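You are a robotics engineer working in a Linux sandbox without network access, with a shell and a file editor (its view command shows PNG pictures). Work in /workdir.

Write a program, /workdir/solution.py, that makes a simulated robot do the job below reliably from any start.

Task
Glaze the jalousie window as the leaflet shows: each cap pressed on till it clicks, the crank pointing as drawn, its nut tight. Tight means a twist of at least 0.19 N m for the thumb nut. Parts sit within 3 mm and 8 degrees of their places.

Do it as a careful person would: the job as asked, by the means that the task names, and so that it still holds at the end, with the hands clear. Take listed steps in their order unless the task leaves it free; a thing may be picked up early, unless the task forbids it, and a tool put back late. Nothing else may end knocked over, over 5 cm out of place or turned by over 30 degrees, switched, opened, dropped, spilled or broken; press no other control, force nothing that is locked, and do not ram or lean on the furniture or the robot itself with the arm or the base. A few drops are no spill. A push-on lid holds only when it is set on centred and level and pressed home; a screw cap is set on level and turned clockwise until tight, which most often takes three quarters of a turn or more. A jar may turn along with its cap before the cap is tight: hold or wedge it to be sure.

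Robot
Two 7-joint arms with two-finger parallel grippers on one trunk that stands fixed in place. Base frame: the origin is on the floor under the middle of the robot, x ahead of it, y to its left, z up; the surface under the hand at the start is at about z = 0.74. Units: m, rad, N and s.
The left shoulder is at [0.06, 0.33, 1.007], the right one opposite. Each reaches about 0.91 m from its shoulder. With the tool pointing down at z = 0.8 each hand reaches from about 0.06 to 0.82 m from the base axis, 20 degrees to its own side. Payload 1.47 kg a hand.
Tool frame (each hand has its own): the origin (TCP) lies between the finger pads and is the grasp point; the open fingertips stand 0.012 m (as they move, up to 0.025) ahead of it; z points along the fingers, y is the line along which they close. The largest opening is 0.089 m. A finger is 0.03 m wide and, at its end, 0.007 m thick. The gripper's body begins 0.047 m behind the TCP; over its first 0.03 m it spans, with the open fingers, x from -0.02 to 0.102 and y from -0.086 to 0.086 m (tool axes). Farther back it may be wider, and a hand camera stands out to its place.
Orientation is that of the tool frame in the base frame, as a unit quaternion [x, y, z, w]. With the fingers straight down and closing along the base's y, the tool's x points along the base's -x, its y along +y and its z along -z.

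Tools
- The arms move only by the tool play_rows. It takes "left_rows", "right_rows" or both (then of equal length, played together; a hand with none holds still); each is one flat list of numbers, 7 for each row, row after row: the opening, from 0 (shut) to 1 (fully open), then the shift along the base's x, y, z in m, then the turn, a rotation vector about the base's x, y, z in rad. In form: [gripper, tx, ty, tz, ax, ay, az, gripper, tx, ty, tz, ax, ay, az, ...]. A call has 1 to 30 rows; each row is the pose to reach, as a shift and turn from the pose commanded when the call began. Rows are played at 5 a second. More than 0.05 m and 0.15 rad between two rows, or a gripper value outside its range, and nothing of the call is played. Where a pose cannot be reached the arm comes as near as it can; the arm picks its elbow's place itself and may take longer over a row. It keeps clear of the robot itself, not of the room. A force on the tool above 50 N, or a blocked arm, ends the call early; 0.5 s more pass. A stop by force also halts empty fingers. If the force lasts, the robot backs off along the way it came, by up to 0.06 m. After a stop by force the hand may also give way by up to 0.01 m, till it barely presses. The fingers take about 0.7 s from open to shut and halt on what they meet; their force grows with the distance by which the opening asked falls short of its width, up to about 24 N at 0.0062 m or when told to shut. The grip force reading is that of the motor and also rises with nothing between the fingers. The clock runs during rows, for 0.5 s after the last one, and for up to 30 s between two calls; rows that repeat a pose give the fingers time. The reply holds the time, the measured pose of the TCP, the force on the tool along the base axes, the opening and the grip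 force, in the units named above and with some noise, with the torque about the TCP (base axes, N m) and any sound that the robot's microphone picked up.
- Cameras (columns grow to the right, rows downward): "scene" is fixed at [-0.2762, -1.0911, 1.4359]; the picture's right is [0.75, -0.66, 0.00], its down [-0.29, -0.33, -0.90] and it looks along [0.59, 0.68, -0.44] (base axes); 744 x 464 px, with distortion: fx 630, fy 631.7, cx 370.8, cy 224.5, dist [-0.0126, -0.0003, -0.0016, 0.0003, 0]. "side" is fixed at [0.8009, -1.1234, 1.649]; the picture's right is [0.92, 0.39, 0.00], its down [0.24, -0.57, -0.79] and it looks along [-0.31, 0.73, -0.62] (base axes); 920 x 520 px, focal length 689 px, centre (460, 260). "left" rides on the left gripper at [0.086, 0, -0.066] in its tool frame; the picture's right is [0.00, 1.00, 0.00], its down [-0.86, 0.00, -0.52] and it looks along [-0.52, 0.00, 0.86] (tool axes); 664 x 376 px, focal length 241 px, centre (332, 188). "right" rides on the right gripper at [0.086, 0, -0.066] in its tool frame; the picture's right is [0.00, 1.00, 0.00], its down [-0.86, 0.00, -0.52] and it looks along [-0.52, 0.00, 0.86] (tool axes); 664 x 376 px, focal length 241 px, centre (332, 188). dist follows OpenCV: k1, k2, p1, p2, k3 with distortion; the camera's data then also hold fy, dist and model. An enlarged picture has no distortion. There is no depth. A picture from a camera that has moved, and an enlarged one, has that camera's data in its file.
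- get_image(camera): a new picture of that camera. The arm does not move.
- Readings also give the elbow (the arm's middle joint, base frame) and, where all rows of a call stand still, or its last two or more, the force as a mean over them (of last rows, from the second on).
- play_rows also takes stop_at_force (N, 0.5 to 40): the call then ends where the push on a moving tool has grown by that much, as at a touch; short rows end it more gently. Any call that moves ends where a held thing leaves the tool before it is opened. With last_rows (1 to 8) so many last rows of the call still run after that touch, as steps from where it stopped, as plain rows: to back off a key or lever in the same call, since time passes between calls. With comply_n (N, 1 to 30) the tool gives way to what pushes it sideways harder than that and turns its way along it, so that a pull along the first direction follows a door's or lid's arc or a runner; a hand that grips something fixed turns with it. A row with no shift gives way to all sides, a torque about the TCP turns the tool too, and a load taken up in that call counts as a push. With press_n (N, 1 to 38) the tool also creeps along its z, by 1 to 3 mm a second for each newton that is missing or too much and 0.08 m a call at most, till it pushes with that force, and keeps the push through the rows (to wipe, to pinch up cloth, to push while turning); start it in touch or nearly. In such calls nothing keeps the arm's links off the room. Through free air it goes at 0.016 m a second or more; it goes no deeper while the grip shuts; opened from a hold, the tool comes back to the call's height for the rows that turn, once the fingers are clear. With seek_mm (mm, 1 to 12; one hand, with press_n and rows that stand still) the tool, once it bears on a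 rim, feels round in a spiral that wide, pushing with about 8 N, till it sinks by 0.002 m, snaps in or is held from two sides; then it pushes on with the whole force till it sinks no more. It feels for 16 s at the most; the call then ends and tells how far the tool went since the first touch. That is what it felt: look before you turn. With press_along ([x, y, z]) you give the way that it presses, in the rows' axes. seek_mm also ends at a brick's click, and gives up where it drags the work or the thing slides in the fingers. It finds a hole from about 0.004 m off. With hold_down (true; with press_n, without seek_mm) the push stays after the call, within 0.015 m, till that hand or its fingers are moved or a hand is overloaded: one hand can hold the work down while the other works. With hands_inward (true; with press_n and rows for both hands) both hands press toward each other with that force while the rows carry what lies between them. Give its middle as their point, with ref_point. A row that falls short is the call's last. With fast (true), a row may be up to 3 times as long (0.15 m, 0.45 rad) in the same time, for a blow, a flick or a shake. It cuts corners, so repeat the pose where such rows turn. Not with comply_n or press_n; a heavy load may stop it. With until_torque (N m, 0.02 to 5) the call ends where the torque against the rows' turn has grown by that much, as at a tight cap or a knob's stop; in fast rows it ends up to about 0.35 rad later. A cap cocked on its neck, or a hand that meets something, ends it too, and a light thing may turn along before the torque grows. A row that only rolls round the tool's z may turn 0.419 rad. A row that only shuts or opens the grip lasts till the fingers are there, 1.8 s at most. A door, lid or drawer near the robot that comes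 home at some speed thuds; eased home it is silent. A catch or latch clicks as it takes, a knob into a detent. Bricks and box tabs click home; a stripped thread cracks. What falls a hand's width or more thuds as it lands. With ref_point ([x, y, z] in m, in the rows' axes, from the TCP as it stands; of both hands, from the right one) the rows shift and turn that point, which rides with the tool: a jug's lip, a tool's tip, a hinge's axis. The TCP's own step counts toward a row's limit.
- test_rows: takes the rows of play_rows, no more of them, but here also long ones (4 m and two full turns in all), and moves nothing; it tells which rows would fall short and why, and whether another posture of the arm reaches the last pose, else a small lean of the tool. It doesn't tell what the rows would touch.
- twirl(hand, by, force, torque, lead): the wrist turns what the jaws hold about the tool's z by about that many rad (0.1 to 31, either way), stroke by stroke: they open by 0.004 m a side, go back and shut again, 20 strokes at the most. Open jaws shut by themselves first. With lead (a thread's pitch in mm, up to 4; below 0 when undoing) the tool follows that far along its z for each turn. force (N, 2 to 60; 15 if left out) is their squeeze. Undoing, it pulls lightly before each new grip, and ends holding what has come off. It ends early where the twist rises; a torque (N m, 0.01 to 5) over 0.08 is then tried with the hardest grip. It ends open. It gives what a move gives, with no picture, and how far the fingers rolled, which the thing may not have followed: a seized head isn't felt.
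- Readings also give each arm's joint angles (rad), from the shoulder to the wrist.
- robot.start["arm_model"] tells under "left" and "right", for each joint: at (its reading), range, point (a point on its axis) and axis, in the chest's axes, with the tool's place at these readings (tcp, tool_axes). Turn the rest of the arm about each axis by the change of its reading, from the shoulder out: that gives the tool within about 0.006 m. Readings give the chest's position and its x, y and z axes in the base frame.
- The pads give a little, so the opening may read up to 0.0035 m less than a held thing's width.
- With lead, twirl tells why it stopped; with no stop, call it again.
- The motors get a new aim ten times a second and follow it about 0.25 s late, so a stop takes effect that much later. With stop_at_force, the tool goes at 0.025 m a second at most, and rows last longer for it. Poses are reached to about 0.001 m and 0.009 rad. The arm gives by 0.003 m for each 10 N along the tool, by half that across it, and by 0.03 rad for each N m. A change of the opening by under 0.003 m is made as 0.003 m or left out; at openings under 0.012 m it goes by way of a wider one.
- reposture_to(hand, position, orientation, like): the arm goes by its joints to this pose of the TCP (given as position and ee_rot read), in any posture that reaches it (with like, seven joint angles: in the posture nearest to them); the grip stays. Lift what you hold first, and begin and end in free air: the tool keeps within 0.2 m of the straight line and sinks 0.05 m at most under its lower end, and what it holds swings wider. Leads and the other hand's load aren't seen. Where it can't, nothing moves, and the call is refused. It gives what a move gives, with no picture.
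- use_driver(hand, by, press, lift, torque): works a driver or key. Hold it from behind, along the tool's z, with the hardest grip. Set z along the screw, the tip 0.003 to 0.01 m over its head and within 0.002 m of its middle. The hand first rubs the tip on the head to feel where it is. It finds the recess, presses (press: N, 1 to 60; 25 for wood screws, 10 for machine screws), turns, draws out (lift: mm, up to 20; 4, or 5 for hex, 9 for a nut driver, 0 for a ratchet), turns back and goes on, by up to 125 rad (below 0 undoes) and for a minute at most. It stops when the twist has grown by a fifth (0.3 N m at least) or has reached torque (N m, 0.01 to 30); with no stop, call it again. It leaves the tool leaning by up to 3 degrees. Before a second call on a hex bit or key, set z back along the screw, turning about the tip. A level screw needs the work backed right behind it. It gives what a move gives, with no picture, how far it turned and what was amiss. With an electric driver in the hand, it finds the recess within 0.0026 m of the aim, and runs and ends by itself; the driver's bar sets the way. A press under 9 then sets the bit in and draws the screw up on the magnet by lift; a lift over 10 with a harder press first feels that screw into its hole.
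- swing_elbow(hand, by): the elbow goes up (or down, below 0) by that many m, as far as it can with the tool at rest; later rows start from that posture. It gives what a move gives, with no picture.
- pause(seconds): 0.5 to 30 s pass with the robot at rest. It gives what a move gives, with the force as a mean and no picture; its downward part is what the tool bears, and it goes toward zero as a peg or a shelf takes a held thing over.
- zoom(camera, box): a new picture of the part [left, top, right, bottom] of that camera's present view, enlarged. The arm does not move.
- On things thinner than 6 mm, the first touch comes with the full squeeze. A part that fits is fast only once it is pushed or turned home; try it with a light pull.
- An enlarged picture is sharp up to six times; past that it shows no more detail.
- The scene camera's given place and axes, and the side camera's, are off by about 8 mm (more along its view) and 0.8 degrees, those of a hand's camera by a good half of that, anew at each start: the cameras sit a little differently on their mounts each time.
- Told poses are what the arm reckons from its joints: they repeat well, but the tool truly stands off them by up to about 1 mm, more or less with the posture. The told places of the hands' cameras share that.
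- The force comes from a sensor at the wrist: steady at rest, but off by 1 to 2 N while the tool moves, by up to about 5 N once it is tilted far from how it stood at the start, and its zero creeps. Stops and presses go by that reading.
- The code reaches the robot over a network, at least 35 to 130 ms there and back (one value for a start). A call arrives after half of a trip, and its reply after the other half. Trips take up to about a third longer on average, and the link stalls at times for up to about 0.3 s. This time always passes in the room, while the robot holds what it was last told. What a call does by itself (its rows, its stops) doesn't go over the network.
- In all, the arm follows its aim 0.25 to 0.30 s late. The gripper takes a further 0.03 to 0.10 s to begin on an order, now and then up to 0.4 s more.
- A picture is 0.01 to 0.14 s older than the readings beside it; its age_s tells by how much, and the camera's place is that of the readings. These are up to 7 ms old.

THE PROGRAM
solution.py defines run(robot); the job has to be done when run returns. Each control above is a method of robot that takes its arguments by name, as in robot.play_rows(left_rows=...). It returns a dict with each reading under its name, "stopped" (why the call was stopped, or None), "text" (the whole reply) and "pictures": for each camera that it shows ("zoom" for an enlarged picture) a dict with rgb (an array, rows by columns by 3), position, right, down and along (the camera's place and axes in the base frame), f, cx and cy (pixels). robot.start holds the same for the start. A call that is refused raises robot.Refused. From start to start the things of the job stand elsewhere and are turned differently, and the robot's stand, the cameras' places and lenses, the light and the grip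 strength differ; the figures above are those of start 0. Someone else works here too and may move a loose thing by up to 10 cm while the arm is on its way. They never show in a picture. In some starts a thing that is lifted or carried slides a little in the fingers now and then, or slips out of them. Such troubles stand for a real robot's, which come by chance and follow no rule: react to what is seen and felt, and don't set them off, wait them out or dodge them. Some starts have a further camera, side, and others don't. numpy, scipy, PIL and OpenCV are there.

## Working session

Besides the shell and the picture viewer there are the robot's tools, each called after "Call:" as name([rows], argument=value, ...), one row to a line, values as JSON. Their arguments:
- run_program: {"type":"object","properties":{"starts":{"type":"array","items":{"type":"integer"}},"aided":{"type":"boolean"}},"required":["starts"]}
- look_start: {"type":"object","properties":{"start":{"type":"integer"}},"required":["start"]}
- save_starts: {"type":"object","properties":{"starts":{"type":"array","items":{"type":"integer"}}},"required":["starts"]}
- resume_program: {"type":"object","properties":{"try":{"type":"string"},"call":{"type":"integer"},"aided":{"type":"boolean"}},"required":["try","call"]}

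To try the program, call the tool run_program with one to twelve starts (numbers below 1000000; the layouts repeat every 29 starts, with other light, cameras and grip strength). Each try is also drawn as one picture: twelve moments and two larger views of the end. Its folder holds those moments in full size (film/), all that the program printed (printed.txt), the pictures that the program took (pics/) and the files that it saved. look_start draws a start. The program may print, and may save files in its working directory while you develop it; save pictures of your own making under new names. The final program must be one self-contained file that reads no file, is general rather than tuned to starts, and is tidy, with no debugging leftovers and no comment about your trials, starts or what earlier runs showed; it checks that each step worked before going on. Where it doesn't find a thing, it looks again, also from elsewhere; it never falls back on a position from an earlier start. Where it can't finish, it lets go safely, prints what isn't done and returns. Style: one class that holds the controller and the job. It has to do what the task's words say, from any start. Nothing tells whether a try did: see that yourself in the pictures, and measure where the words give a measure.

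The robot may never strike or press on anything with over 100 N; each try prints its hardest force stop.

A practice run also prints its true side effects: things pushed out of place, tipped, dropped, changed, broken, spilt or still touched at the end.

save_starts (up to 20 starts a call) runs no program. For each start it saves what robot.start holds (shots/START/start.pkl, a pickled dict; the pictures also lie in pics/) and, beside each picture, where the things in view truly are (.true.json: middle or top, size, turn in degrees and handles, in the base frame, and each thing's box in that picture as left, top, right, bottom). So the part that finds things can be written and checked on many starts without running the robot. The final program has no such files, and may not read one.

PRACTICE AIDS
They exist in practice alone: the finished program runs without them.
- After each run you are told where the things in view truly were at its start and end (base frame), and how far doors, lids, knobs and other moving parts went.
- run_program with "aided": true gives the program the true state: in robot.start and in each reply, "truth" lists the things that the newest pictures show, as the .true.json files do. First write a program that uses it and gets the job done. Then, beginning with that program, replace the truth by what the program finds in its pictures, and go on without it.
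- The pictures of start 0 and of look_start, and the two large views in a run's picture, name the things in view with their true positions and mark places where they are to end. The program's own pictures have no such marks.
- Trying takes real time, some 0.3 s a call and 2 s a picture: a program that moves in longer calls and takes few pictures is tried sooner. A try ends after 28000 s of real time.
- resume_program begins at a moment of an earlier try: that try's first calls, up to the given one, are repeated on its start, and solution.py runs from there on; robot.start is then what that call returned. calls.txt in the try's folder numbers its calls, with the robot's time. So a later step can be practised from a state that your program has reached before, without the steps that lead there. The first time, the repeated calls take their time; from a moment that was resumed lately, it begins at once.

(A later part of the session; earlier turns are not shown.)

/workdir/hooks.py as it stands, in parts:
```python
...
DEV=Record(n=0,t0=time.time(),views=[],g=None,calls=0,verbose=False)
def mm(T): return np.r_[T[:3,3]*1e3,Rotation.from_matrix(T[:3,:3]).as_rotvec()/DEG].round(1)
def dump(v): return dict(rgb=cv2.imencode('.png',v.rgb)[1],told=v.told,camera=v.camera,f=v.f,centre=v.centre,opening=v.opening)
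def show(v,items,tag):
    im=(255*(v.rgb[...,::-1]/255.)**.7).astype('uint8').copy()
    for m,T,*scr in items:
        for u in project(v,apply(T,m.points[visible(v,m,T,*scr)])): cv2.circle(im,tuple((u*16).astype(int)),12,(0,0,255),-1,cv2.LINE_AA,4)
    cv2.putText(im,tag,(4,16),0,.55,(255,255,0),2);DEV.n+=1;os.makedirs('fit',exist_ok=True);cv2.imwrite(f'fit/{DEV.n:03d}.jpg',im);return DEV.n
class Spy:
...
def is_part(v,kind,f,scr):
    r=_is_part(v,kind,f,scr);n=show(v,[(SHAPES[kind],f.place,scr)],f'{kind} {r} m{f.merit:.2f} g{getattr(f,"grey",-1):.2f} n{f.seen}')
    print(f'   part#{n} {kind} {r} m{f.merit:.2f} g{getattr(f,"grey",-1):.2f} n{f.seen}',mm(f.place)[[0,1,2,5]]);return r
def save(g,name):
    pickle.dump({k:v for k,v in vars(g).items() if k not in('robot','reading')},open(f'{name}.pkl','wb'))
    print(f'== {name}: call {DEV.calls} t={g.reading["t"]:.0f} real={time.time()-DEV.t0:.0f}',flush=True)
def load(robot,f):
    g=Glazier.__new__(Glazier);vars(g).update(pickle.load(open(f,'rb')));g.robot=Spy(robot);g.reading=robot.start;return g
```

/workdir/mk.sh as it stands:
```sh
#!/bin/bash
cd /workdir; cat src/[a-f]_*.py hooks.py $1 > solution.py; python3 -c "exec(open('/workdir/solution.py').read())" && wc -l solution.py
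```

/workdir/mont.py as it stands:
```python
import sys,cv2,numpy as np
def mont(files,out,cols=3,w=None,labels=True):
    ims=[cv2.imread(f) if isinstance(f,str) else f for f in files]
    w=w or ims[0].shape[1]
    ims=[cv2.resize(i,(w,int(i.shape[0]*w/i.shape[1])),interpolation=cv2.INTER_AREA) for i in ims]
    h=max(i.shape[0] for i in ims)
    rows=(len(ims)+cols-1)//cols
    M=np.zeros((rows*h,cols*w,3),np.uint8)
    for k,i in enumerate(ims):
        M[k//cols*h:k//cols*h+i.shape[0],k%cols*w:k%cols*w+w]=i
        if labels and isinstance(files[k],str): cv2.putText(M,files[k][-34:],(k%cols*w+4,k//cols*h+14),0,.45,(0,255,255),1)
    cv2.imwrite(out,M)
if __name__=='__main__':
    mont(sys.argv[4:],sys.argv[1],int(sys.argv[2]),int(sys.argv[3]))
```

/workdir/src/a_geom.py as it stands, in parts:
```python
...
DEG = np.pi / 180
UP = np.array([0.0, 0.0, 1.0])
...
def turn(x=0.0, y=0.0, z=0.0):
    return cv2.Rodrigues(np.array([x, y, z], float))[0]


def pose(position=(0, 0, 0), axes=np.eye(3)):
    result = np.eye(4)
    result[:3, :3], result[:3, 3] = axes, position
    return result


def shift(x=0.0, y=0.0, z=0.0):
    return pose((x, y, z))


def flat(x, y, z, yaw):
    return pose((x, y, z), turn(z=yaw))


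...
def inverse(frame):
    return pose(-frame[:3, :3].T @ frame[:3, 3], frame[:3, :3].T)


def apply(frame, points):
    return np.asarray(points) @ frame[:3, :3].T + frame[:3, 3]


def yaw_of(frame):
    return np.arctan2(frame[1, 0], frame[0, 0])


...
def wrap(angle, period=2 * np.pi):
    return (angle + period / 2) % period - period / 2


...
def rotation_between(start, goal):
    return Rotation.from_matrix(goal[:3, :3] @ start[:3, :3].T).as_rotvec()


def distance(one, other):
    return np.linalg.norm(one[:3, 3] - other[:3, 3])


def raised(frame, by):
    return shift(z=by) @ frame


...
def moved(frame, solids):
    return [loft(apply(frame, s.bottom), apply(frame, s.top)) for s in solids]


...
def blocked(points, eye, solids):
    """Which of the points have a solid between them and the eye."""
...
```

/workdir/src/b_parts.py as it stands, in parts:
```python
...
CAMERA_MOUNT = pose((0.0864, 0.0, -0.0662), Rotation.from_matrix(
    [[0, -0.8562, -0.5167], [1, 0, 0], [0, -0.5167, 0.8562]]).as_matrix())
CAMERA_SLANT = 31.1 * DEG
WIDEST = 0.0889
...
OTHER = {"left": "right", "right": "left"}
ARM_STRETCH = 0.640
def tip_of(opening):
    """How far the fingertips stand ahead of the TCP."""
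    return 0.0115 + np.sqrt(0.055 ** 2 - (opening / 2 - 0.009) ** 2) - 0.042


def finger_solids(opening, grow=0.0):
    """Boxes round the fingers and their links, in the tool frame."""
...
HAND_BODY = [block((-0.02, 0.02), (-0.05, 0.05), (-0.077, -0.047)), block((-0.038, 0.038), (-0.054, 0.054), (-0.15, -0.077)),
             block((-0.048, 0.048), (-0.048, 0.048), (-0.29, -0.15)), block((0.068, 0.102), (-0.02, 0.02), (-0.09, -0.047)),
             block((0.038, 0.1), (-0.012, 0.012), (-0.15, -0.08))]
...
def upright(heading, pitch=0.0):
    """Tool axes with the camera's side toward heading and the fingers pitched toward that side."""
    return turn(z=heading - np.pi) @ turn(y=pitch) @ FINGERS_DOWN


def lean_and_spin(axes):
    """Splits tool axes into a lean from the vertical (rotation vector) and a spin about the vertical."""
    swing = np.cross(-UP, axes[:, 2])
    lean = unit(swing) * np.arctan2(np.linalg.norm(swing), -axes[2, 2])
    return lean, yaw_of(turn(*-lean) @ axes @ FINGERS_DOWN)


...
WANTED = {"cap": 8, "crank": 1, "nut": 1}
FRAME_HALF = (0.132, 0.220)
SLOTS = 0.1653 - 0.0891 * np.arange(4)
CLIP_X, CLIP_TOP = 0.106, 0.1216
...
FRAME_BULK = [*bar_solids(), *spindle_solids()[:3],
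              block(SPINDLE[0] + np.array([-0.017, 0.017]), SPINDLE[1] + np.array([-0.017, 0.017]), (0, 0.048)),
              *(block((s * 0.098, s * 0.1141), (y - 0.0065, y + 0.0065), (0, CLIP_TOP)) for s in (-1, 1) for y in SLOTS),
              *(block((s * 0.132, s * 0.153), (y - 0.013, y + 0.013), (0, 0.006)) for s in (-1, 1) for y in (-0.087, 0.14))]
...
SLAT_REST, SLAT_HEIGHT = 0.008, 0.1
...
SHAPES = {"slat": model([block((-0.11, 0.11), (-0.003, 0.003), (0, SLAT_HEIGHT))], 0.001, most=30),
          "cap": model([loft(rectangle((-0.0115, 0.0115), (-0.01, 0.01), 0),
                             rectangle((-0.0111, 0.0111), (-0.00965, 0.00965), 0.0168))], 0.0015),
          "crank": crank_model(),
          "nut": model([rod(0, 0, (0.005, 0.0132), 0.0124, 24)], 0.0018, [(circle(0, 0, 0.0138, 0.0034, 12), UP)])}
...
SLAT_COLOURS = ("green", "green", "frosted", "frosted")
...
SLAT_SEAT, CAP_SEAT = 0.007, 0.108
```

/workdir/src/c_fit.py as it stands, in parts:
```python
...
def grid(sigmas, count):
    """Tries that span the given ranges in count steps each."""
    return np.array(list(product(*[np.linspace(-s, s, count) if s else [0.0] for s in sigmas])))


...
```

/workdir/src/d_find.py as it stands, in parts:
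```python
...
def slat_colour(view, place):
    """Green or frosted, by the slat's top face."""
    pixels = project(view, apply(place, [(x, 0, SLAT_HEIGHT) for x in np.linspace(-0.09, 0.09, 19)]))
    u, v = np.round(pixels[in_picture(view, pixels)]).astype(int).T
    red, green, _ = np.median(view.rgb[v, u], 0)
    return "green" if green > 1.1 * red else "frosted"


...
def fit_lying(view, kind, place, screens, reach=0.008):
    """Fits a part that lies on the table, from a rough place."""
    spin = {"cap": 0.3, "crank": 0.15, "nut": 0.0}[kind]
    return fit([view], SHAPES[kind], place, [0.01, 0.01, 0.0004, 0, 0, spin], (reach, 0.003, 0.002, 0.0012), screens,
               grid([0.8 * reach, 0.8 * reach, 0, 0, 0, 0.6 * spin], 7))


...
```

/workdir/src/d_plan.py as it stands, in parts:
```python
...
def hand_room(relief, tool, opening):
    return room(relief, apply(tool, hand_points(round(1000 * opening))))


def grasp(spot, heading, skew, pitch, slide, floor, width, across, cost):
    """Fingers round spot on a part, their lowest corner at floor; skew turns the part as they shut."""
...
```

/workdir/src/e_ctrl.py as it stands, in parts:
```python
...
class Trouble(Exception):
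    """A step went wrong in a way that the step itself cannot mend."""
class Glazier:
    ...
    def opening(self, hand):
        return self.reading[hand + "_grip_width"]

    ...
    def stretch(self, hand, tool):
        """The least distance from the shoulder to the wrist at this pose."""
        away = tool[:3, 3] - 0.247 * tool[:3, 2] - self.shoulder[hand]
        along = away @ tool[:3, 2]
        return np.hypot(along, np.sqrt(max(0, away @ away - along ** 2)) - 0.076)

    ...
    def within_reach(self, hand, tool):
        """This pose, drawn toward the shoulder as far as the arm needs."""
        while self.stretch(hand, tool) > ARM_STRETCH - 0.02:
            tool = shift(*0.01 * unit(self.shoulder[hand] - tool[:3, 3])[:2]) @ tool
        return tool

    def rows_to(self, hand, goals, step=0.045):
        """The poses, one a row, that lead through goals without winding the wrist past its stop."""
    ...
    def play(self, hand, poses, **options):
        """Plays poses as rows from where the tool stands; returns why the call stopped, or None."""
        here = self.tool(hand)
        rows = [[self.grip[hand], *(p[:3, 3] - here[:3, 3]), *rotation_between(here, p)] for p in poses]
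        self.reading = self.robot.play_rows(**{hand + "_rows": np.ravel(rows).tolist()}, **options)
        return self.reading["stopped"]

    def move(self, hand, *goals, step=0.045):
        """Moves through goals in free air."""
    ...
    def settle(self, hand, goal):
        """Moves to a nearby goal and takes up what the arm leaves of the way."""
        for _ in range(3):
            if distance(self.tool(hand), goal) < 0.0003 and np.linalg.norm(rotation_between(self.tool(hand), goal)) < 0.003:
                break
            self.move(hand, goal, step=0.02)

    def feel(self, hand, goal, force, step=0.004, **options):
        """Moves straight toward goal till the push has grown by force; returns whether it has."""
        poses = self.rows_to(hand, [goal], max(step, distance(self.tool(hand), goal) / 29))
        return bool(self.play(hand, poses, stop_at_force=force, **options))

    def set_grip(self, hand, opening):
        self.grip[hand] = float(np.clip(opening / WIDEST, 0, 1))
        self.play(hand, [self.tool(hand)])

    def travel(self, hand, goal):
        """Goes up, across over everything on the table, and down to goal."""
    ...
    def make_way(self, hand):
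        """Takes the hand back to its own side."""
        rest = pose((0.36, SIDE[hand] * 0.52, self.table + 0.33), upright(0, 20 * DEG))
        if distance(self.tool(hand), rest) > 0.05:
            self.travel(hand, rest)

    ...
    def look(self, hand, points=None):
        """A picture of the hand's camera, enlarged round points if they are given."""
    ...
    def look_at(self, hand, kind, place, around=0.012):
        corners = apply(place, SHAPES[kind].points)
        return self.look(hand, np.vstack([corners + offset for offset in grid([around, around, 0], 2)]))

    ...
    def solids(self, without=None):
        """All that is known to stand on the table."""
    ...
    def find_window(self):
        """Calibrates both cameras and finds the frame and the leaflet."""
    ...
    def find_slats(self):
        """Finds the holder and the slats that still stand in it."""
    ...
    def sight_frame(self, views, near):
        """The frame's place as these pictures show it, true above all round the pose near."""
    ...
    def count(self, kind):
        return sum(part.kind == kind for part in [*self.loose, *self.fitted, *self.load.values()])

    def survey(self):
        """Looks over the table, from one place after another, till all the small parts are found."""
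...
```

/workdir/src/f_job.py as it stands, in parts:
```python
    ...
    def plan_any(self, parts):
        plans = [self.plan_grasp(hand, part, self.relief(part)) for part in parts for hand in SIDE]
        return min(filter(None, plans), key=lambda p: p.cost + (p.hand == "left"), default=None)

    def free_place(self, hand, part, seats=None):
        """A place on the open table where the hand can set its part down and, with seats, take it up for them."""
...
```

```bash
cd /workdir; cat >> src/f_job.py <<'EOF'

    # ------------------------------------------------------------ taking and setting down

    def forget(self, part):
        self.loose, self.racked = ([p for p in parts if p is not part] for parts in (self.loose, self.racked))

    def take(self, plan):
        """Checks that the part still lies there, grips it and lifts it clear."""
        hand, part, g = plan.hand, plan.part, plan.grasp
        self.make_way(OTHER[hand])
        self.grip[hand] = plan.opening / WIDEST
        screens, relief, tool = self.solids(part), self.relief(part), part.place @ g.tool
        points = apply(part.place, SHAPES[part.kind].points)
        points = points[points[:, 2] > self.table + 0.01]
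        overhead = upright(0, CAMERA_SLANT)
        overhead = self.within_reach(hand, pose(points.mean(0) + 0.27 * UP - overhead @ CAMERA_MOUNT[:3, 3], overhead))
        hovers = [p for p in (raised(tool, h) for h in (0.035, 0.06, 0.09, 0.12, 0.16)) if hand_room(relief, p, plan.opening) >= 3]
        clear = [p for p in hovers if blocked(points, (p @ CAMERA_MOUNT)[:3, 3], screens).mean() < 0.2]
        self.travel(hand, clear[0] if clear else overhead)
        view = self.look_at(hand, part.kind, part.place)
        found = fit_lying(view, part.kind, part.place, screens, 0.005)
        if not is_part(view, part.kind, found, screens) or distance(found.place, part.place) > 0.005:
            self.forget(part)
            raise Trouble(f"a {part.kind} is no longer where it lay")
        tool = found.place @ g.tool
        if not clear:
            self.travel(hand, raised(tool, 0.16))
        near = 0.022 if hand_room(relief, tool, plan.opening) >= 3 else self.tool(hand)[2, 3] - tool[2, 3]
        self.move(hand, raised(tool, near))
        self.settle(hand, raised(tool, near))
        self.forget(part)
        if self.feel(hand, tool, 5) and self.tool(hand)[2, 3] > tool[2, 3] + 0.003:
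            raise Trouble(f"the fingers touched something on the way down to a {part.kind}")
        held = inverse(self.tool(hand)) @ tool @ g.held
        self.set_grip(hand, 0)
        if not g.width - 0.005 < self.opening(hand) < g.width + 0.005:
            self.set_grip(hand, plan.opening)
            raise Trouble(f"the fingers did not shut on the {part.kind}")
        held[1, 3] = g.held[1, 3]
        self.load[hand] = Record(kind=part.kind, held=held, width=g.width)
        self.move(hand, raised(self.tool(hand), max(0.03, near)))

    def check_load(self, hand, view):
        """Measures how the small part sits between the fingers."""
        part, tool = self.load[hand], self.tool(hand)
        place = tool @ part.held
        view.screens = moved(tool, finger_solids(self.opening(hand), 0.0006))
        pads = tool @ shift(z=tip_of(part.width) - 0.006)
        found = fit([view], SHAPES[part.kind], place, [0.002, 0.0003, 0.002, 0.004, 0.06, 0.004], (0.005, 0.002, 0.001),
                    tries=grid([0.004, 0, 0.004, 0, 0.15, 0], 7), pivot=pads)
        if found.merit < 0.15:
            raise Trouble(f"the {part.kind} does not sit in the fingers as it should")
        part.held = inverse(tool) @ found.place

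    def let_go(self, hand, rise, gap=0.005):
        """Opens the fingers by gap on each side and rises; returns the part, placed as it was last held."""
        part = self.load.pop(hand)
        part.place = self.tool(hand) @ part.held
        self.set_grip(hand, part.width + 2 * gap)
        self.move(hand, raised(self.tool(hand), rise))
        return part

    def set_down(self, hand, seats=None):
        """Puts the small part in the hand on the open table."""
        part = self.load[hand]
        place = self.free_place(hand, part, seats)
        self.travel(hand, raised(place, 0.03) @ inverse(part.held))
        self.check_load(hand, self.look_at(hand, part.kind, self.tool(hand) @ part.held, 0.008))
        self.move(hand, raised(place, 0.008) @ inverse(part.held))
        self.feel(hand, raised(place, -0.003) @ inverse(part.held), 2.5, 0.0015)
        self.let_go(hand, 0.04)
        self.loose.append(Record(kind=part.kind, place=place))

    def in_frame(self, part):
        return (abs(apply(inverse(self.frame), part.place[:3, 3])[:2]) < FRAME_HALF).all()

    def clear_frame(self):
        """Moves the small parts that lie within the frame out of it, since the slats would shut them in."""
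        while any(map(self.in_frame, self.loose)):
            plan = self.plan_any([part for part in self.loose if self.in_frame(part)])
            if plan is None:
                raise Trouble("a part in the frame is out of the fingers' reach")
            self.take(plan)
            self.set_down(plan.hand)

    # ------------------------------------------------------------ slats

    def take_slat(self, colour, seat):
        """Lifts a slat of this colour out of the holder with the left hand, gripped so that it can go on to seat."""
        slat = next(s for s in self.racked if s.colour == colour)
        for pitch in np.arange(20, 46, 5) * DEG:
            g = grasp((0, 0, SLAT_HEIGHT - 0.012), 0, 0, pitch, 0, SLAT_HEIGHT - 0.032, 0.006, 0.006, 0)
            if all(self.stretch("left", raised(p, 0.14) @ g.tool) < ARM_STRETCH - 0.005 for p in (slat.place, seat)):
                break
        self.grip["left"] = 0.026 / WIDEST
        self.travel("left", raised(slat.place, 0.11) @ g.tool)
        view = self.look("left")
        found = fit([view], SHAPES["slat"], slat.place, [0.004, 0.004, 0.0005, 0.01, 0.002, 0.02], (0.006, 0.003, 0.0015),
                    self.solids(slat), grid([0.005, 0.004, 0, 0, 0, 0.02], 5), slat.place @ shift(z=SLAT_HEIGHT))
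        if found.merit < 0.25 or distance(found.place, slat.place) > 0.008 or slat_colour(view, found.place) != colour:
            raise Trouble(f"the {colour} slat is no longer where it stood")
        place = flat(*apply(found.place, (0, 0, SLAT_HEIGHT))[:2], slat.place[2, 3], yaw_of(found.place))
        self.move("left", raised(place, 0.04) @ g.tool)
        self.settle("left", raised(place, 0.04) @ g.tool)
        if self.feel("left", place @ g.tool, 5):
            raise Trouble("the fingers touched something on the way down to a slat")
        self.set_grip("left", 0)
        if not 0.002 < self.opening("left") < 0.009:
            self.set_grip("left", 0.026)
            raise Trouble("the fingers did not shut on the slat")
        self.forget(slat)
        self.load["left"] = Record(kind="slat", held=g.held, width=0.006, colour=colour)
        self.move("left", raised(self.tool("left"), 0.05), step=0.015)

    def slat_from_side(self, place, loose):
        """Where the right camera, from the side, sees a slat relative to the frame; None if it is not about at place."""
        view = self.look("right", apply(place, list(product((-0.135, 0.135), (0,), (-0.03, 0.11)))))
        view.screens += moved(self.tool("left"), [*finger_solids(self.opening("left"), 0.003), *HAND_BODY])
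        frame = self.sight_frame([view], place)
        guess = frame @ inverse(self.frame) @ place
        found = fit([view], SHAPES["slat"], guess, [loose, 0.001, loose, 0.005, 10 * loose, 0.005], (2 * loose, 0.005, 0.002),
                    moved(frame, FRAME_BULK), grid([1.5 * loose, 0, 1.5 * loose, 0, 10 * loose, 0], 9), guess @ shift(z=0.085))
        return inverse(frame) @ found.place if found.merit > 0.25 else None

    def fit_slat(self, slot):
        """Takes a slat to its slot, lines it up by both cameras, and lowers it into the clips."""
        seat = shift(0, SLOTS[slot], SLAT_SEAT)
        hover = shift(0, SLOTS[slot], CLIP_TOP + 0.015)
        axes = turn(x=40 * DEG) @ upright(0, CAMERA_SLANT)
        self.grip["right"] = 1.0
        self.travel("right", self.frame @ pose((0, SLOTS[slot] - 0.33, 0.33) - axes @ CAMERA_MOUNT[:3, 3], axes))
        self.take_slat(SLAT_COLOURS[slot], self.frame @ seat)
        slat = self.load["left"]
        self.travel("left", self.frame @ hover @ inverse(slat.held))
        frame = self.sight_frame([self.look("left")], self.frame @ hover)
        seen = self.slat_from_side(self.tool("left") @ slat.held, 0.006)
        if seen is None:
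            raise Trouble("the slat does not sit in the fingers as it should")
        known = inverse(frame) @ self.tool("left") @ slat.held
        known[:3, :3] = known[:3, :3] @ turn(y=rotation_between(known, seen)[1])
        known[(0, 2), 3] = seen[(0, 2), 3]
        slat.held = inverse(self.tool("left")) @ frame @ known
        self.settle("left", frame @ shift(0, SLOTS[slot], CLIP_TOP + 0.004) @ inverse(slat.held))
        self.feel("left", frame @ shift(0, SLOTS[slot], CLIP_TOP - 0.012) @ inverse(slat.held), 5, 0.002)
        if not self.reading["stopped"]:
            self.feel("left", frame @ raised(seat, 0.008) @ inverse(slat.held), 12, 0.005)
        if not self.reading["stopped"]:
            self.feel("left", frame @ raised(seat, -0.006) @ inverse(slat.held), 5, 0.0015)
        depth = (inverse(frame) @ self.tool("left") @ slat.held)[2, 3]
        print("slat depth", depth, self.reading["left_force"])
        if depth > SLAT_SEAT + 0.004:
            raise Trouble("the slat does not go down its slot")
        self.let_go("left", 0.08, 0.008)
        seen = self.slat_from_side(self.frame @ seat, 0.003)
        print("seen", None if seen is None else mm(seen))
        self.fitted.append(Record(kind="slat", place=self.frame @ seat))
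EOF
python3 - <<'EOF'
s=open('/workdir/hooks.py').read()
s+='''
_LOG=open('log.txt','w')
_print=print
def print(*a,**k): _print(*a,file=_LOG,flush=True)
_fit=fit
def fit(views,shape,place,sigmas,reaches,screens=(),tries=None,pivot=None):
    r=_fit(views,shape,place,sigmas,reaches,screens,tries,pivot);who=sys._getframe(1).f_code.co_name
    if who not in('fit_lying','<genexpr>'):
        P=place if pivot is None else pivot
        n=show(views[-1],[(shape,r.place,screens)],f'{who} m{r.merit:.2f} n{r.seen}')
        print(f'   fit#{n} [{DEV.calls}] {who} m{r.merit:.2f} n{r.seen} d',mm(inverse(P)@r.place@inverse(place)@P))
        pickle.dump(dict(views=[dump(v) for v in views],place=place,found=r.place,pivot=pivot,screens=list(screens),vscreens=[v.screens for v in views]),open(f'fit/{n:03d}.pkl','wb'))
    return r
def desc(p):
    g=p.grasp;T=p.part.place@g.tool;return f"{p.part.kind} at {mm(p.part.place)[[0,1,5]]} {p.hand} cost {p.cost:.1f} pitch {g.pitch/DEG:.0f} slide {g.slide*1e3:.0f} w {g.width*1e3:.0f} open {p.opening*1e3:.0f} head {wrap(lean_and_spin(T[:3,:3])[1]+np.pi)/DEG:.0f}"
_take=Glazier.take
def take(s,plan):
    print(f' take [{DEV.calls}]',desc(plan));_take(s,plan);print('   grip',round(s.opening(plan.hand)*1e3,1),s.reading[plan.hand+'_grasp_force'])
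Glazier.take=take
def guarded(f):
    def run(robot):
        try: f(robot)
        except Exception: print(traceback.format_exc());_print(traceback.format_exc()[-300:])
        _print('real',round(time.time()-DEV.t0))
    return run
'''
open('/workdir/hooks.py','w').write(s)
EOF
cat > e2.py <<'EOF'
@guarded
def run(robot):
    g=Glazier(Spy(robot))
    g.find_window();save(g,'window');print(mm(g.frame),mm(inverse(g.frame)@g.leaflet),{h:(k*1e3).round(1) for h,k in g.mount_error.items()})
    g.find_slats();print(mm(g.holder),[s.colour for s in g.racked])
    g.survey();save(g,'survey');print({k:g.count(k) for k in WANTED})
    g.clear_frame();save(g,'clear')
    for k in range(4): g.fit_slat(k);save(g,f'slat{k}')
EOF
./mk.sh e2.py
```

```text
1227 solution.py
```

Call:
run_program(starts=[0], aided=true)

```text
start 0: the program ran to its end; ended at 134 s after 102 calls; force stops 0; side effects: none; picture: runs/009_start0/film.png
truly, at the start (base frame, m): green slat middle [0.49, 0.353, 0.798], turned -105.0 degrees; green slat middle [0.47, 0.276, 0.798], turned -105.0 degrees; frosted slat middle [0.501, 0.392, 0.798], turned -105.0 degrees; frosted slat middle [0.48, 0.315, 0.798], turned -105.0 degrees; window crank middle [0.346, -0.29, 0.757], turned -8.0 degrees; clip cap middle [0.43, -0.058, 0.748], turned -169.0 degrees; clip cap middle [0.469, 0.018, 0.748], turned 69.0 degrees; clip cap middle [0.664, -0.385, 0.748], turned 147.0 degrees; clip cap middle [0.573, -0.29, 0.748], turned 19.0 degrees; clip cap middle [0.378, -0.396, 0.748], turned -85.0 degrees; clip cap middle [0.525, -0.263, 0.748], turned -26.0 degrees; clip cap middle [0.518, -0.022, 0.748], turned -7.0 degrees; clip cap middle [0.642, -0.029, 0.748], turned -114.0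 degrees; thumb nut middle [0.545, -0.528, 0.747], turned -17.0 degrees; slat holder middle [0.485, 0.334, 0.76], turned -105.0 degrees
truly, at the end (base frame, m): green slat middle [0.49, 0.353, 0.798], turned -105.0 degrees; green slat middle [0.469, 0.277, 0.798], turned -105.0 degrees; frosted slat middle [0.501, 0.392, 0.798], turned -105.0 degrees; frosted slat middle [0.48, 0.315, 0.798], turned -105.0 degrees; window crank middle [0.346, -0.29, 0.757], turned -8.0 degrees; clip cap middle [0.471, -0.286, 0.748], turned 90.0 degrees; clip cap middle [0.425, -0.27, 0.748], turned -90.0 degrees; clip cap middle [0.664, -0.385, 0.748], turned 147.0 degrees; clip cap middle [0.573, -0.29, 0.748], turned 19.0 degrees; clip cap middle [0.378, -0.396, 0.748], turned -85.0 degrees; clip cap middle [0.525, -0.263, 0.748], turned -26.0 degrees; clip cap middle [0.426, -0.331, 0.748], turned -90.0 degrees; clip cap middle [0.642, -0.029, 0.748], turned -114.0 degrees; thumb nut middle [0.545, -0.528, 0.747], turned -17.0 degrees; slat holder middle [0.485, 0.334, 0.76], turned -105.0 degrees; leaflet middle [0.783, 0.003, 0.873], turned -94.0 degrees
 File "solution.py", line 767, in move
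    raise Trouble(f"the {hand} hand did not get through: {self.reading['stopped'] or 'out of reach'}")
<run_path>.Trouble: the left hand did not get through: stopped in row 4 (left hand): the held thing left the tool; the commanded pose is now the measured one

real 222
```

```bash
cd /workdir; cat runs/009_start0/log.txt | cut -c1-220
```

```text
   fit#1 [24] find_window m0.34 n1066 d [-3.2 -4.  -0.2 -0.   0.  -0.2]
   fit#2 [27] find_window m0.38 n1063 d [ 4.1  0.6 -0.2  0.  -0.   0.3]
== window: call 27 t=30 real=47
[465.   -5.2 738.8  -0.   -0.    0.1] [223.   12.8  -0.    0.    0.   -3.5] {'left': array([ 2.9,  1. ,  4.8,  5. , -3.5, -1.1]), 'right': array([-3. , -0.3, -8.4, -3.7, -2.5,  2.2])}
[482.8 334.1 738.8  -0.   -0.  -15.1] ['green', 'frosted', 'green', 'frosted']
   fit#3 [33] sight_frame m0.37 n1119 d [ 0.4  1.3  1.5  0.  -0.2  0.1]
   part#4 nut True m0.36 g0.00 n94 [ 543.9 -528.5  738.8   -0. ]
   part#5 cap True m0.63 g0.74 n119 [ 663.3 -386.1  738.8   56.9]
   part#6 cap True m0.54 g0.59 n119 [ 377.8 -397.3  738.9    5.3]
   part#7 cap True m0.52 g0.88 n119 [468.   17.8 738.8 158.8]
   part#8 cap True m0.64 g0.64 n119 [ 525.  -263.7  738.9   64.4]
   part#9 cap True m0.51 g0.81 n119 [ 572.9 -290.4  738.8  109.4]
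   part#10 cap True m0.47 g0.91 n119 [517.5 -22.5 738.9  83.4]
   part#11 cap True m0.50 g0.90 n94 [430.1 -57.9 738.8 100.6]
   part#12 cap True m0.68 g0.74 n119 [641.3 -30.2 738.9 156.4]
   fit#13 [44] sight_frame m0.40 n677 d [ 0.8  0.9 -0.9 -0.  -0.1 -0.1]
   part#14 crank True m0.49 g0.76 n211 [ 316.3 -286.5  738.9   -7.5]
== survey: call 45 t=44 real=75
{'cap': 8, 'crank': 1, 'nut': 1}
 take [45] cap at [468.   17.8 158.8] right cost 0.0 pitch 20 slide 0 w 20 open 34 head 159
   part#15 cap True m0.54 g0.84 n92 [469.2  19.1 739.  158.9]
   [53] play_rows {'stop_at_force': 5} STOP stopped in row 6 (right hand): the force on the tool changed by as much as was asked; the commanded pose now lies on the row's line, as far along as the tool got []
   grip 20.0 24.1
   fit#16 [58] check_load m0.52 n51 d [ 1.4 -0.  -1.6 -0.  -2.3  0. ]
   [60] play_rows {'stop_at_force': 2.5} STOP stopped in row 7 (right hand): the force on the tool changed by as much as was asked; the commanded pose now lies on the row's line, as far along as the tool got []
 take [62] cap at [430.1 -57.9 100.6] right cost 0.7 pitch 20 slide 0 w 20 open 34 head 101
   part#17 cap True m0.61 g0.86 n92 [431.1 -56.8 738.9 101.4]
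   grip 20.0 24.6
   fit#18 [73] check_load m0.58 n46 d [-0.1 -0.1 -1.3  0.  -2.1  0. ]
   [75] play_rows {'stop_at_force': 2.5} STOP stopped in row 7 (right hand): the force on the tool changed by as much as was asked; the commanded pose now lies on the row's line, as far along as the tool got []
 take [77] cap at [517.5 -22.5  83.4] right cost 1.7 pitch 20 slide 0 w 20 open 38 head 71
   part#19 cap True m0.57 g0.84 n119 [517.3 -22.4 738.8  83.5]
   grip 20.5 24.0
   fit#20 [88] check_load m0.66 n71 d [ 2.9 -0.2  3.  -0.   2.8 -0. ]
   [90] play_rows {'stop_at_force': 2.5} STOP stopped in row 8 (right hand): the force on the tool changed by as much as was asked; the commanded pose now lies on the row's line, as far along as the tool got []
== clear: call 92 t=120 real=203
   fit#21 [95] take_slat m0.49 n132 d [ 1.4 -0.5 -0.1  0.2 -0.  -0.3]
   [102] play_rows {} STOP stopped in row 4 (left hand): the held thing left the tool; the commanded pose is now the measured one []
Traceback (most recent call last):
  File "solution.py", line 1216, in run
    try: f(robot)
         ~^^^^^^^
  File "solution.py", line 1227, in run
    for k in range(4): g.fit_slat(k);save(g,f'slat{k}')
                       ~~~~~~~~~~^^^
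  File "solution.py", line 1138, in fit_slat
    self.take_slat(SLAT_COLOURS[slot], self.frame @ seat)
    ~~~~~~~~~~~~~~^^^^^^^^^^^^^^^^^^^^^^^^^^^^^^^^^^^^^^^
  File "solution.py", line 1119, in take_slat
    self.move("left", raised(self.tool("left"), 0.05), step=0.015)
    ~~~~~~~~~^^^^^^^^^^^^^^^^^^^^^^^^^^^^^^^^^^^^^^^^^^^^^^^^^^^^^
  File "solution.py", line 767, in move
    raise Trouble(f"the {hand} hand did not get through: {self.reading['stopped'] or 'out of reach'}")
<run_path>.Trouble: the left hand did not get through: stopped in row 4 (left hand): the held thing left the tool; the commanded pose is now the measured one
```

```bash
cd /workdir; rm -f v/a.png; python3 mont.py v/a.png 3 664 runs/009_start0/fit/0{15,16,18,19,20,21}.jpg; tail -12 runs/009_start0/calls.txt | cut -c1-250; ls runs/009_start0 runs/009_start0/film
```

```text
91 118.7 s play_rows
92 120.4 s play_rows
93 123.3 s play_rows
94 125.3 s play_rows
95 125.4 s get_image
96 126.4 s play_rows
97 127.3 s play_rows
98 128.1 s play_rows
99 128.9 s play_rows
100 131.5 s play_rows
101 132.5 s play_rows
102 133.9 s play_rows
runs/009_start0:
calls.txt
clear.pkl
film
film.png
fit
log.txt
pics
printed.txt
solution.py
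survey.pkl
window.pkl

runs/009_start0/film:
00_0s.png
01_11s.png
02_23s.png
03_37s.png
04_51s.png
05_66s.png
06_71s.png
07_84s.png
08_97s.png
09_109s.png
10_123s.png
11_134s.png
```

View /workdir/v/a.png

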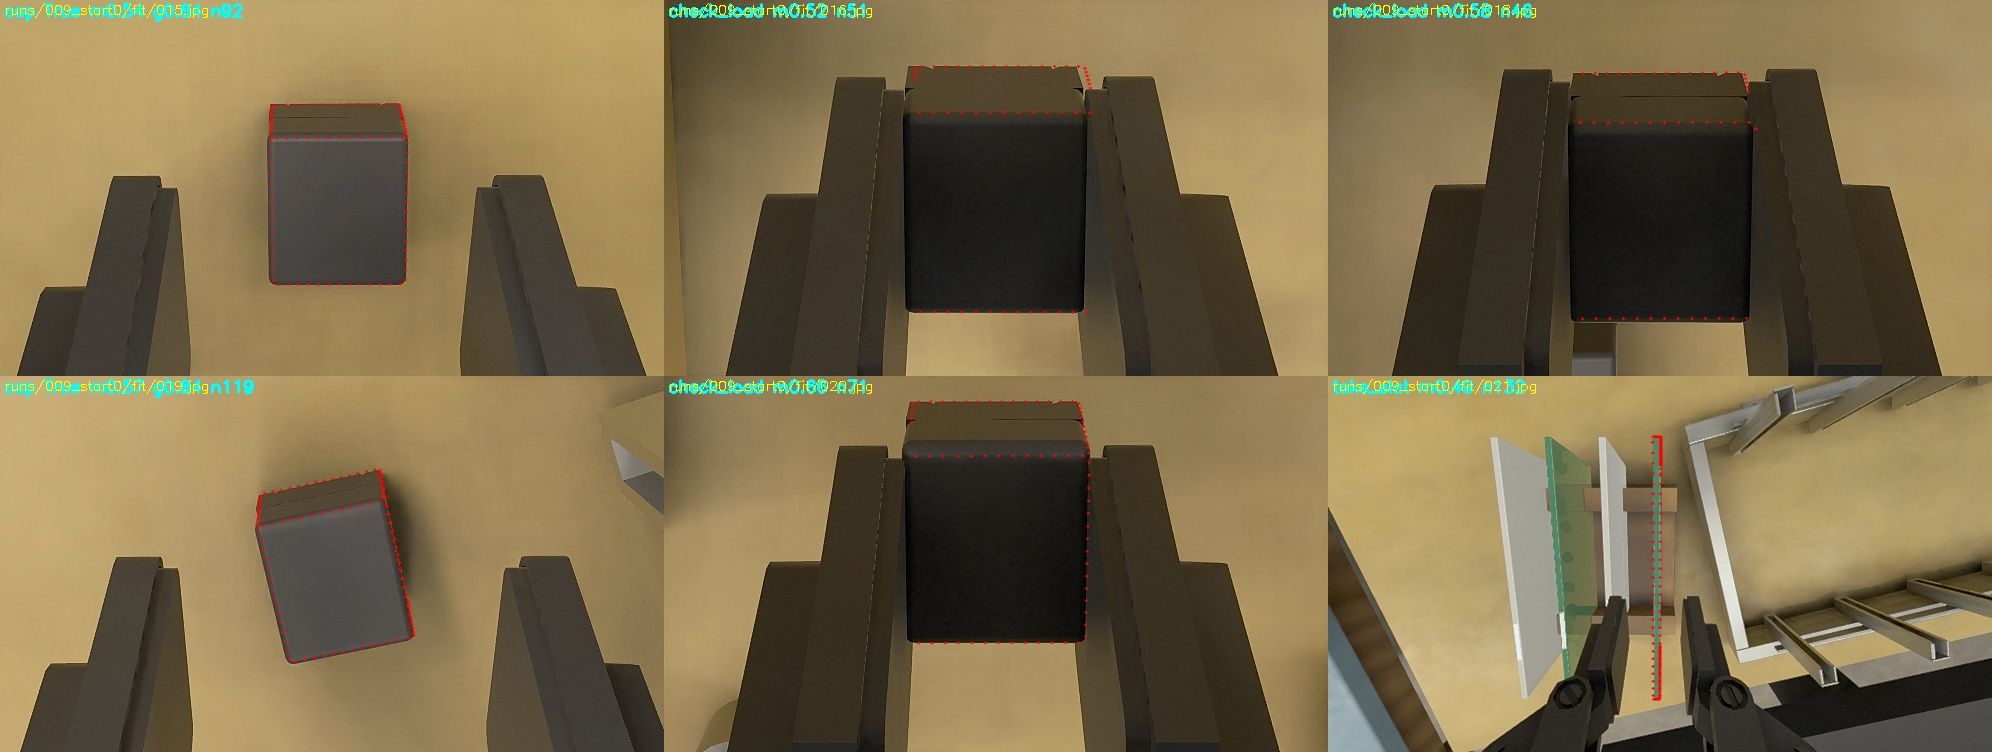

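```bash
cd /workdir; cat > e3.py <<'EOF'
@guarded
def run(robot):
    g=load(robot,'/workdir/runs/009_start0/clear.pkl');h='left'
    def st(tag): r=g.reading;print(tag,r['t'],(g.tool(h)[:3,3]*1e3).round(1),r[h+'_force'],r[h+'_ft_torque'],r[h+'_grip_width'],r[h+'_grasp_force'],r['stopped'])
    st('start');print(robot.start['text'])
    g.grip[h]=0
    cv2.imwrite('a0.png',g.look(h).rgb[...,::-1])
    for i in range(14):
        g.play(h,[raised(g.tool(h),.004 if i<6 else .008)]);st(i)
        if g.reading['stopped']: print(g.reading['text']);break
    cv2.imwrite('a1.png',g.look(h).rgb[...,::-1])
    for j in range(2):
        if not g.reading['stopped'] and j==0: break
        T=g.tool(h);T0=Glazier.tool(Record(reading=robot.start),h)
        g.set_grip(h,.026);g.move(h,T0);g.set_grip(h,0);st('again')
        g.play(h,g.rows_to(h,[raised(T0,.06)],.015));st('lift')
        if not g.reading['stopped']: break
    g.reading=g.robot.pause(seconds=3);st('rest')
EOF
./mk.sh e3.py
```

```text
1237 solution.py
```

Call:
resume_program(try="009_start0", call=101)

```text
start 0: the program ran to its end; ended at 149 s after 17 calls; force stops 0; side effects: jl slat1 is still touched; picture: runs/010_start0/film.png
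truly, at the start (base frame, m): green slat middle [0.49, 0.353, 0.798], turned -105.0 degrees; green slat middle [0.47, 0.276, 0.798], turned -105.0 degrees; frosted slat middle [0.501, 0.392, 0.798], turned -105.0 degrees; frosted slat middle [0.48, 0.315, 0.798], turned -105.0 degrees; window crank middle [0.346, -0.29, 0.757], turned -8.0 degrees; clip cap middle [0.43, -0.058, 0.748], turned -169.0 degrees; clip cap middle [0.469, 0.018, 0.748], turned 69.0 degrees; clip cap middle [0.664, -0.385, 0.748], turned 147.0 degrees; clip cap middle [0.573, -0.29, 0.748], turned 19.0 degrees; clip cap middle [0.378, -0.396, 0.748], turned -85.0 degrees; clip cap middle [0.525, -0.263, 0.748], turned -26.0 degrees; clip cap middle [0.518, -0.022, 0.748], turned -7.0 degrees; clip cap middle [0.642, -0.029, 0.748], turned -114.0 degrees; thumb nut middle [0.545, -0.528, 0.747], turned -17.0 degrees; slat holder middle [0.485, 0.334, 0.76], turned -105.0 degrees
truly, at the end (base frame, m): green slat middle [0.49, 0.353, 0.798], turned -105.0 degrees; green slat middle [0.468, 0.276, 0.872], turned -105.0 degrees; frosted slat middle [0.501, 0.392, 0.798], turned -105.0 degrees; frosted slat middle [0.48, 0.315, 0.798], turned -105.0 degrees; window crank middle [0.346, -0.29, 0.757], turned -8.0 degrees; clip cap middle [0.471, -0.286, 0.748], turned 90.0 degrees; clip cap middle [0.425, -0.27, 0.748], turned -90.0 degrees; clip cap middle [0.664, -0.385, 0.748], turned 147.0 degrees; clip cap middle [0.573, -0.29, 0.748], turned 19.0 degrees; clip cap middle [0.378, -0.396, 0.748], turned -85.0 degrees; clip cap middle [0.525, -0.263, 0.748], turned -26.0 degrees; clip cap middle [0.426, -0.331, 0.748], turned -90.0 degrees; clip cap middle [0.642, -0.029, 0.748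], turned -114.0 degrees; thumb nut middle [0.545, -0.528, 0.747], turned -17.0 degrees; slat holder middle [0.485, 0.334, 0.76], turned -105.0 degrees; leaflet middle [0.783, 0.003, 0.873], turned -94.0 degrees
real 213
```

```bash
cd /workdir; cat $(ls -d runs/* | tail -1)/log.txt | cut -c1-700
```

```text
start 132.5 [466.5 275.9 842.2] [-0.2, 0.0, -0.2] [0.04, -0.05, 0.01] 0.0057 23.2 None
t: 132.5
left_position: [0.4665, 0.2759, 0.8422]
left_ee_rot: [0.977, -0.131, 0.169, 0.022]
left_force: [-0.2, 0.0, -0.2]
left_mean force: [-0.2, -0.1, -0.22]
left_ft_torque: [0.04, -0.05, 0.01]
left_grip_width: 0.0057
left_grasp_force: 23.2
left_joint angles: [0.855, -0.173, -0.794, 2.726, -0.253, 0.208, 0.019]
left_elbow: [0.0791, 0.3651, 1.302]
right_position: [0.425, -0.1052, 0.9914]
right_ee_rot: [0.906, -0.093, 0.252, -0.328]
right_force: [-0.2, -0.4, 0.4]
right_mean force: [-0.1, -0.3, 0.49]
right_ft_torque: [-0.01, 0.0, 0.03]
right_grip_width: 0.0888
right_grasp_force: 0.1
right_joint angles: [1.03, -0.613, -0.623, 2.864, -0.211, -0.002, 0.77]
right_elbow: [0.0169, -0.46, 1.2709]
left joints allow a turn about the tool's z of: [3.84, -3.316]
chest position: [-0.0001, -0.0, 1.007]
chest axes: [[1.0, 0.0, 0.0], [0.0, 1.0, 0.0], [0.0, 0.0, 1.0]]
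0 133.4 [466.  276.1 845.1] [-0.1, -0.2, -3.4] [0.03, -0.02, 0.0] 0.0057 22.8 None
1 134.3 [466.2 275.9 849.9] [-0.4, -0.3, -3.2] [0.06, -0.04, 0.02] 0.0057 23.2 None
2 135.1 [466.9 275.9 856. ] [-0.4, -0.3, -0.4] [0.06, -0.06, 0.02] 0.0059 0.1 None
3 135.9 [465.9 275.8 858.1] [-0.3, 1.0, -3.1] [0.13, -0.01, 0.02] 0.0057 23.4 None
4 136.7 [466.1 275.7 862.2] [-0.4, -0.1, -3.5] [0.06, -0.06, 0.03] 0.0057 23.7 None
5 137.5 [466.2 275.9 866. ] [-0.2, -0.1, -3.4] [0.03, -0.05, 0.01] 0.0057 23.3 None
6 138.3 [465.7 276.  874.3] [-0.1, 0.0, -3.5] [0.01, -0.01, 0.0] 0.0057 23.4 None
7 139.2 [465.9 275.8 882.5] [-0.3, -0.1, -3.2] [0.03, -0.02, 0.0] 0.0057 23.3 None
8 140.0 [466.1 276.2 889.9] [-0.1, -0.3, -3.3] [0.05, -0.01, 0.01] 0.0057 23.6 None
9 140.8 [465.8 275.9 898.1] [-0.2, -0.1, -3.5] [0.02, -0.03, 0.0] 0.0057 23.1 None
10 141.6 [465.7 275.6 906.1] [-0.3, -0.2, -3.2] [0.04, -0.04, 0.01] 0.0057 23.5 None
11 142.4 [466.1 275.8 914.4] [-0.2, -0.1, -3.3] [0.01, -0.02, 0.0] 0.0057 23.1 None
12 143.3 [465.7 276.3 922.2] [-0.1, 0.0, -3.1] [0.02, 0.0, 0.0] 0.0057 23.8 None
13 144.9 [465.8 276.3 929.6] [-0.3, -0.3, -3.5] [0.05, -0.05, 0.02] 0.0057 23.1 None
rest 148.6 [465.9 276.3 929.8] [-0.4, -0.3, -3.4] [0.05, -0.06, 0.02] 0.0057 23.2 None
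```

```bash
cd /workdir; sed -n 1,93p runs/009_start0/calls.txt | awk '{printf "%s:%.1f%s ", $1, $2-p, substr($4,1,1); p=$2}'; echo
```

```text
1:5.5p 2:1.2p 3:0.1g 4:1.2p 5:1.1p 6:0.0z 7:1.2p 8:1.1p 9:0.1z 10:0.1z 11:0.2g 12:5.5p 13:1.2p 14:0.1g 15:1.2p 16:1.1p 17:0.0z 18:1.7p 19:1.0p 20:0.1z 21:0.1z 22:0.3g 23:2.2p 24:0.0g 25:2.6p 26:1.0p 27:0.1g 28:3.2p 29:0.1g 30:3.6p 31:0.8p 32:1.0p 33:0.1g 34:0.3z 35:0.1z 36:0.3z 37:0.2z 38:0.2z 39:0.2z 40:0.3z 41:0.2z 42:0.4z 43:2.5p 44:0.0g 45:0.3z 46:7.0p 47:1.0p 48:0.0z 49:0.9p 50:0.8p 51:1.0p 52:0.8p 53:2.1p 54:1.0p 55:0.8p 56:6.7p 57:1.4p 58:0.1z 59:1.1p 60:1.9p 61:1.0p 62:1.3p 63:5.8p 64:0.1z 65:1.0p 66:0.9p 67:0.8p 68:0.8p 69:1.8p 70:1.0p 71:0.9p 72:6.0p 73:0.0z 74:1.2p 75:2.0p 76:1.0p 77:1.4p 78:4.8p 79:0.0z 80:0.9p 81:0.8p 82:0.9p 83:0.9p 84:1.8p 85:1.2p 86:0.8p 87:4.7p 88:0.0z 89:0.9p 90:2.2p 91:1.4p 92:1.7p 93:2.9p 
```

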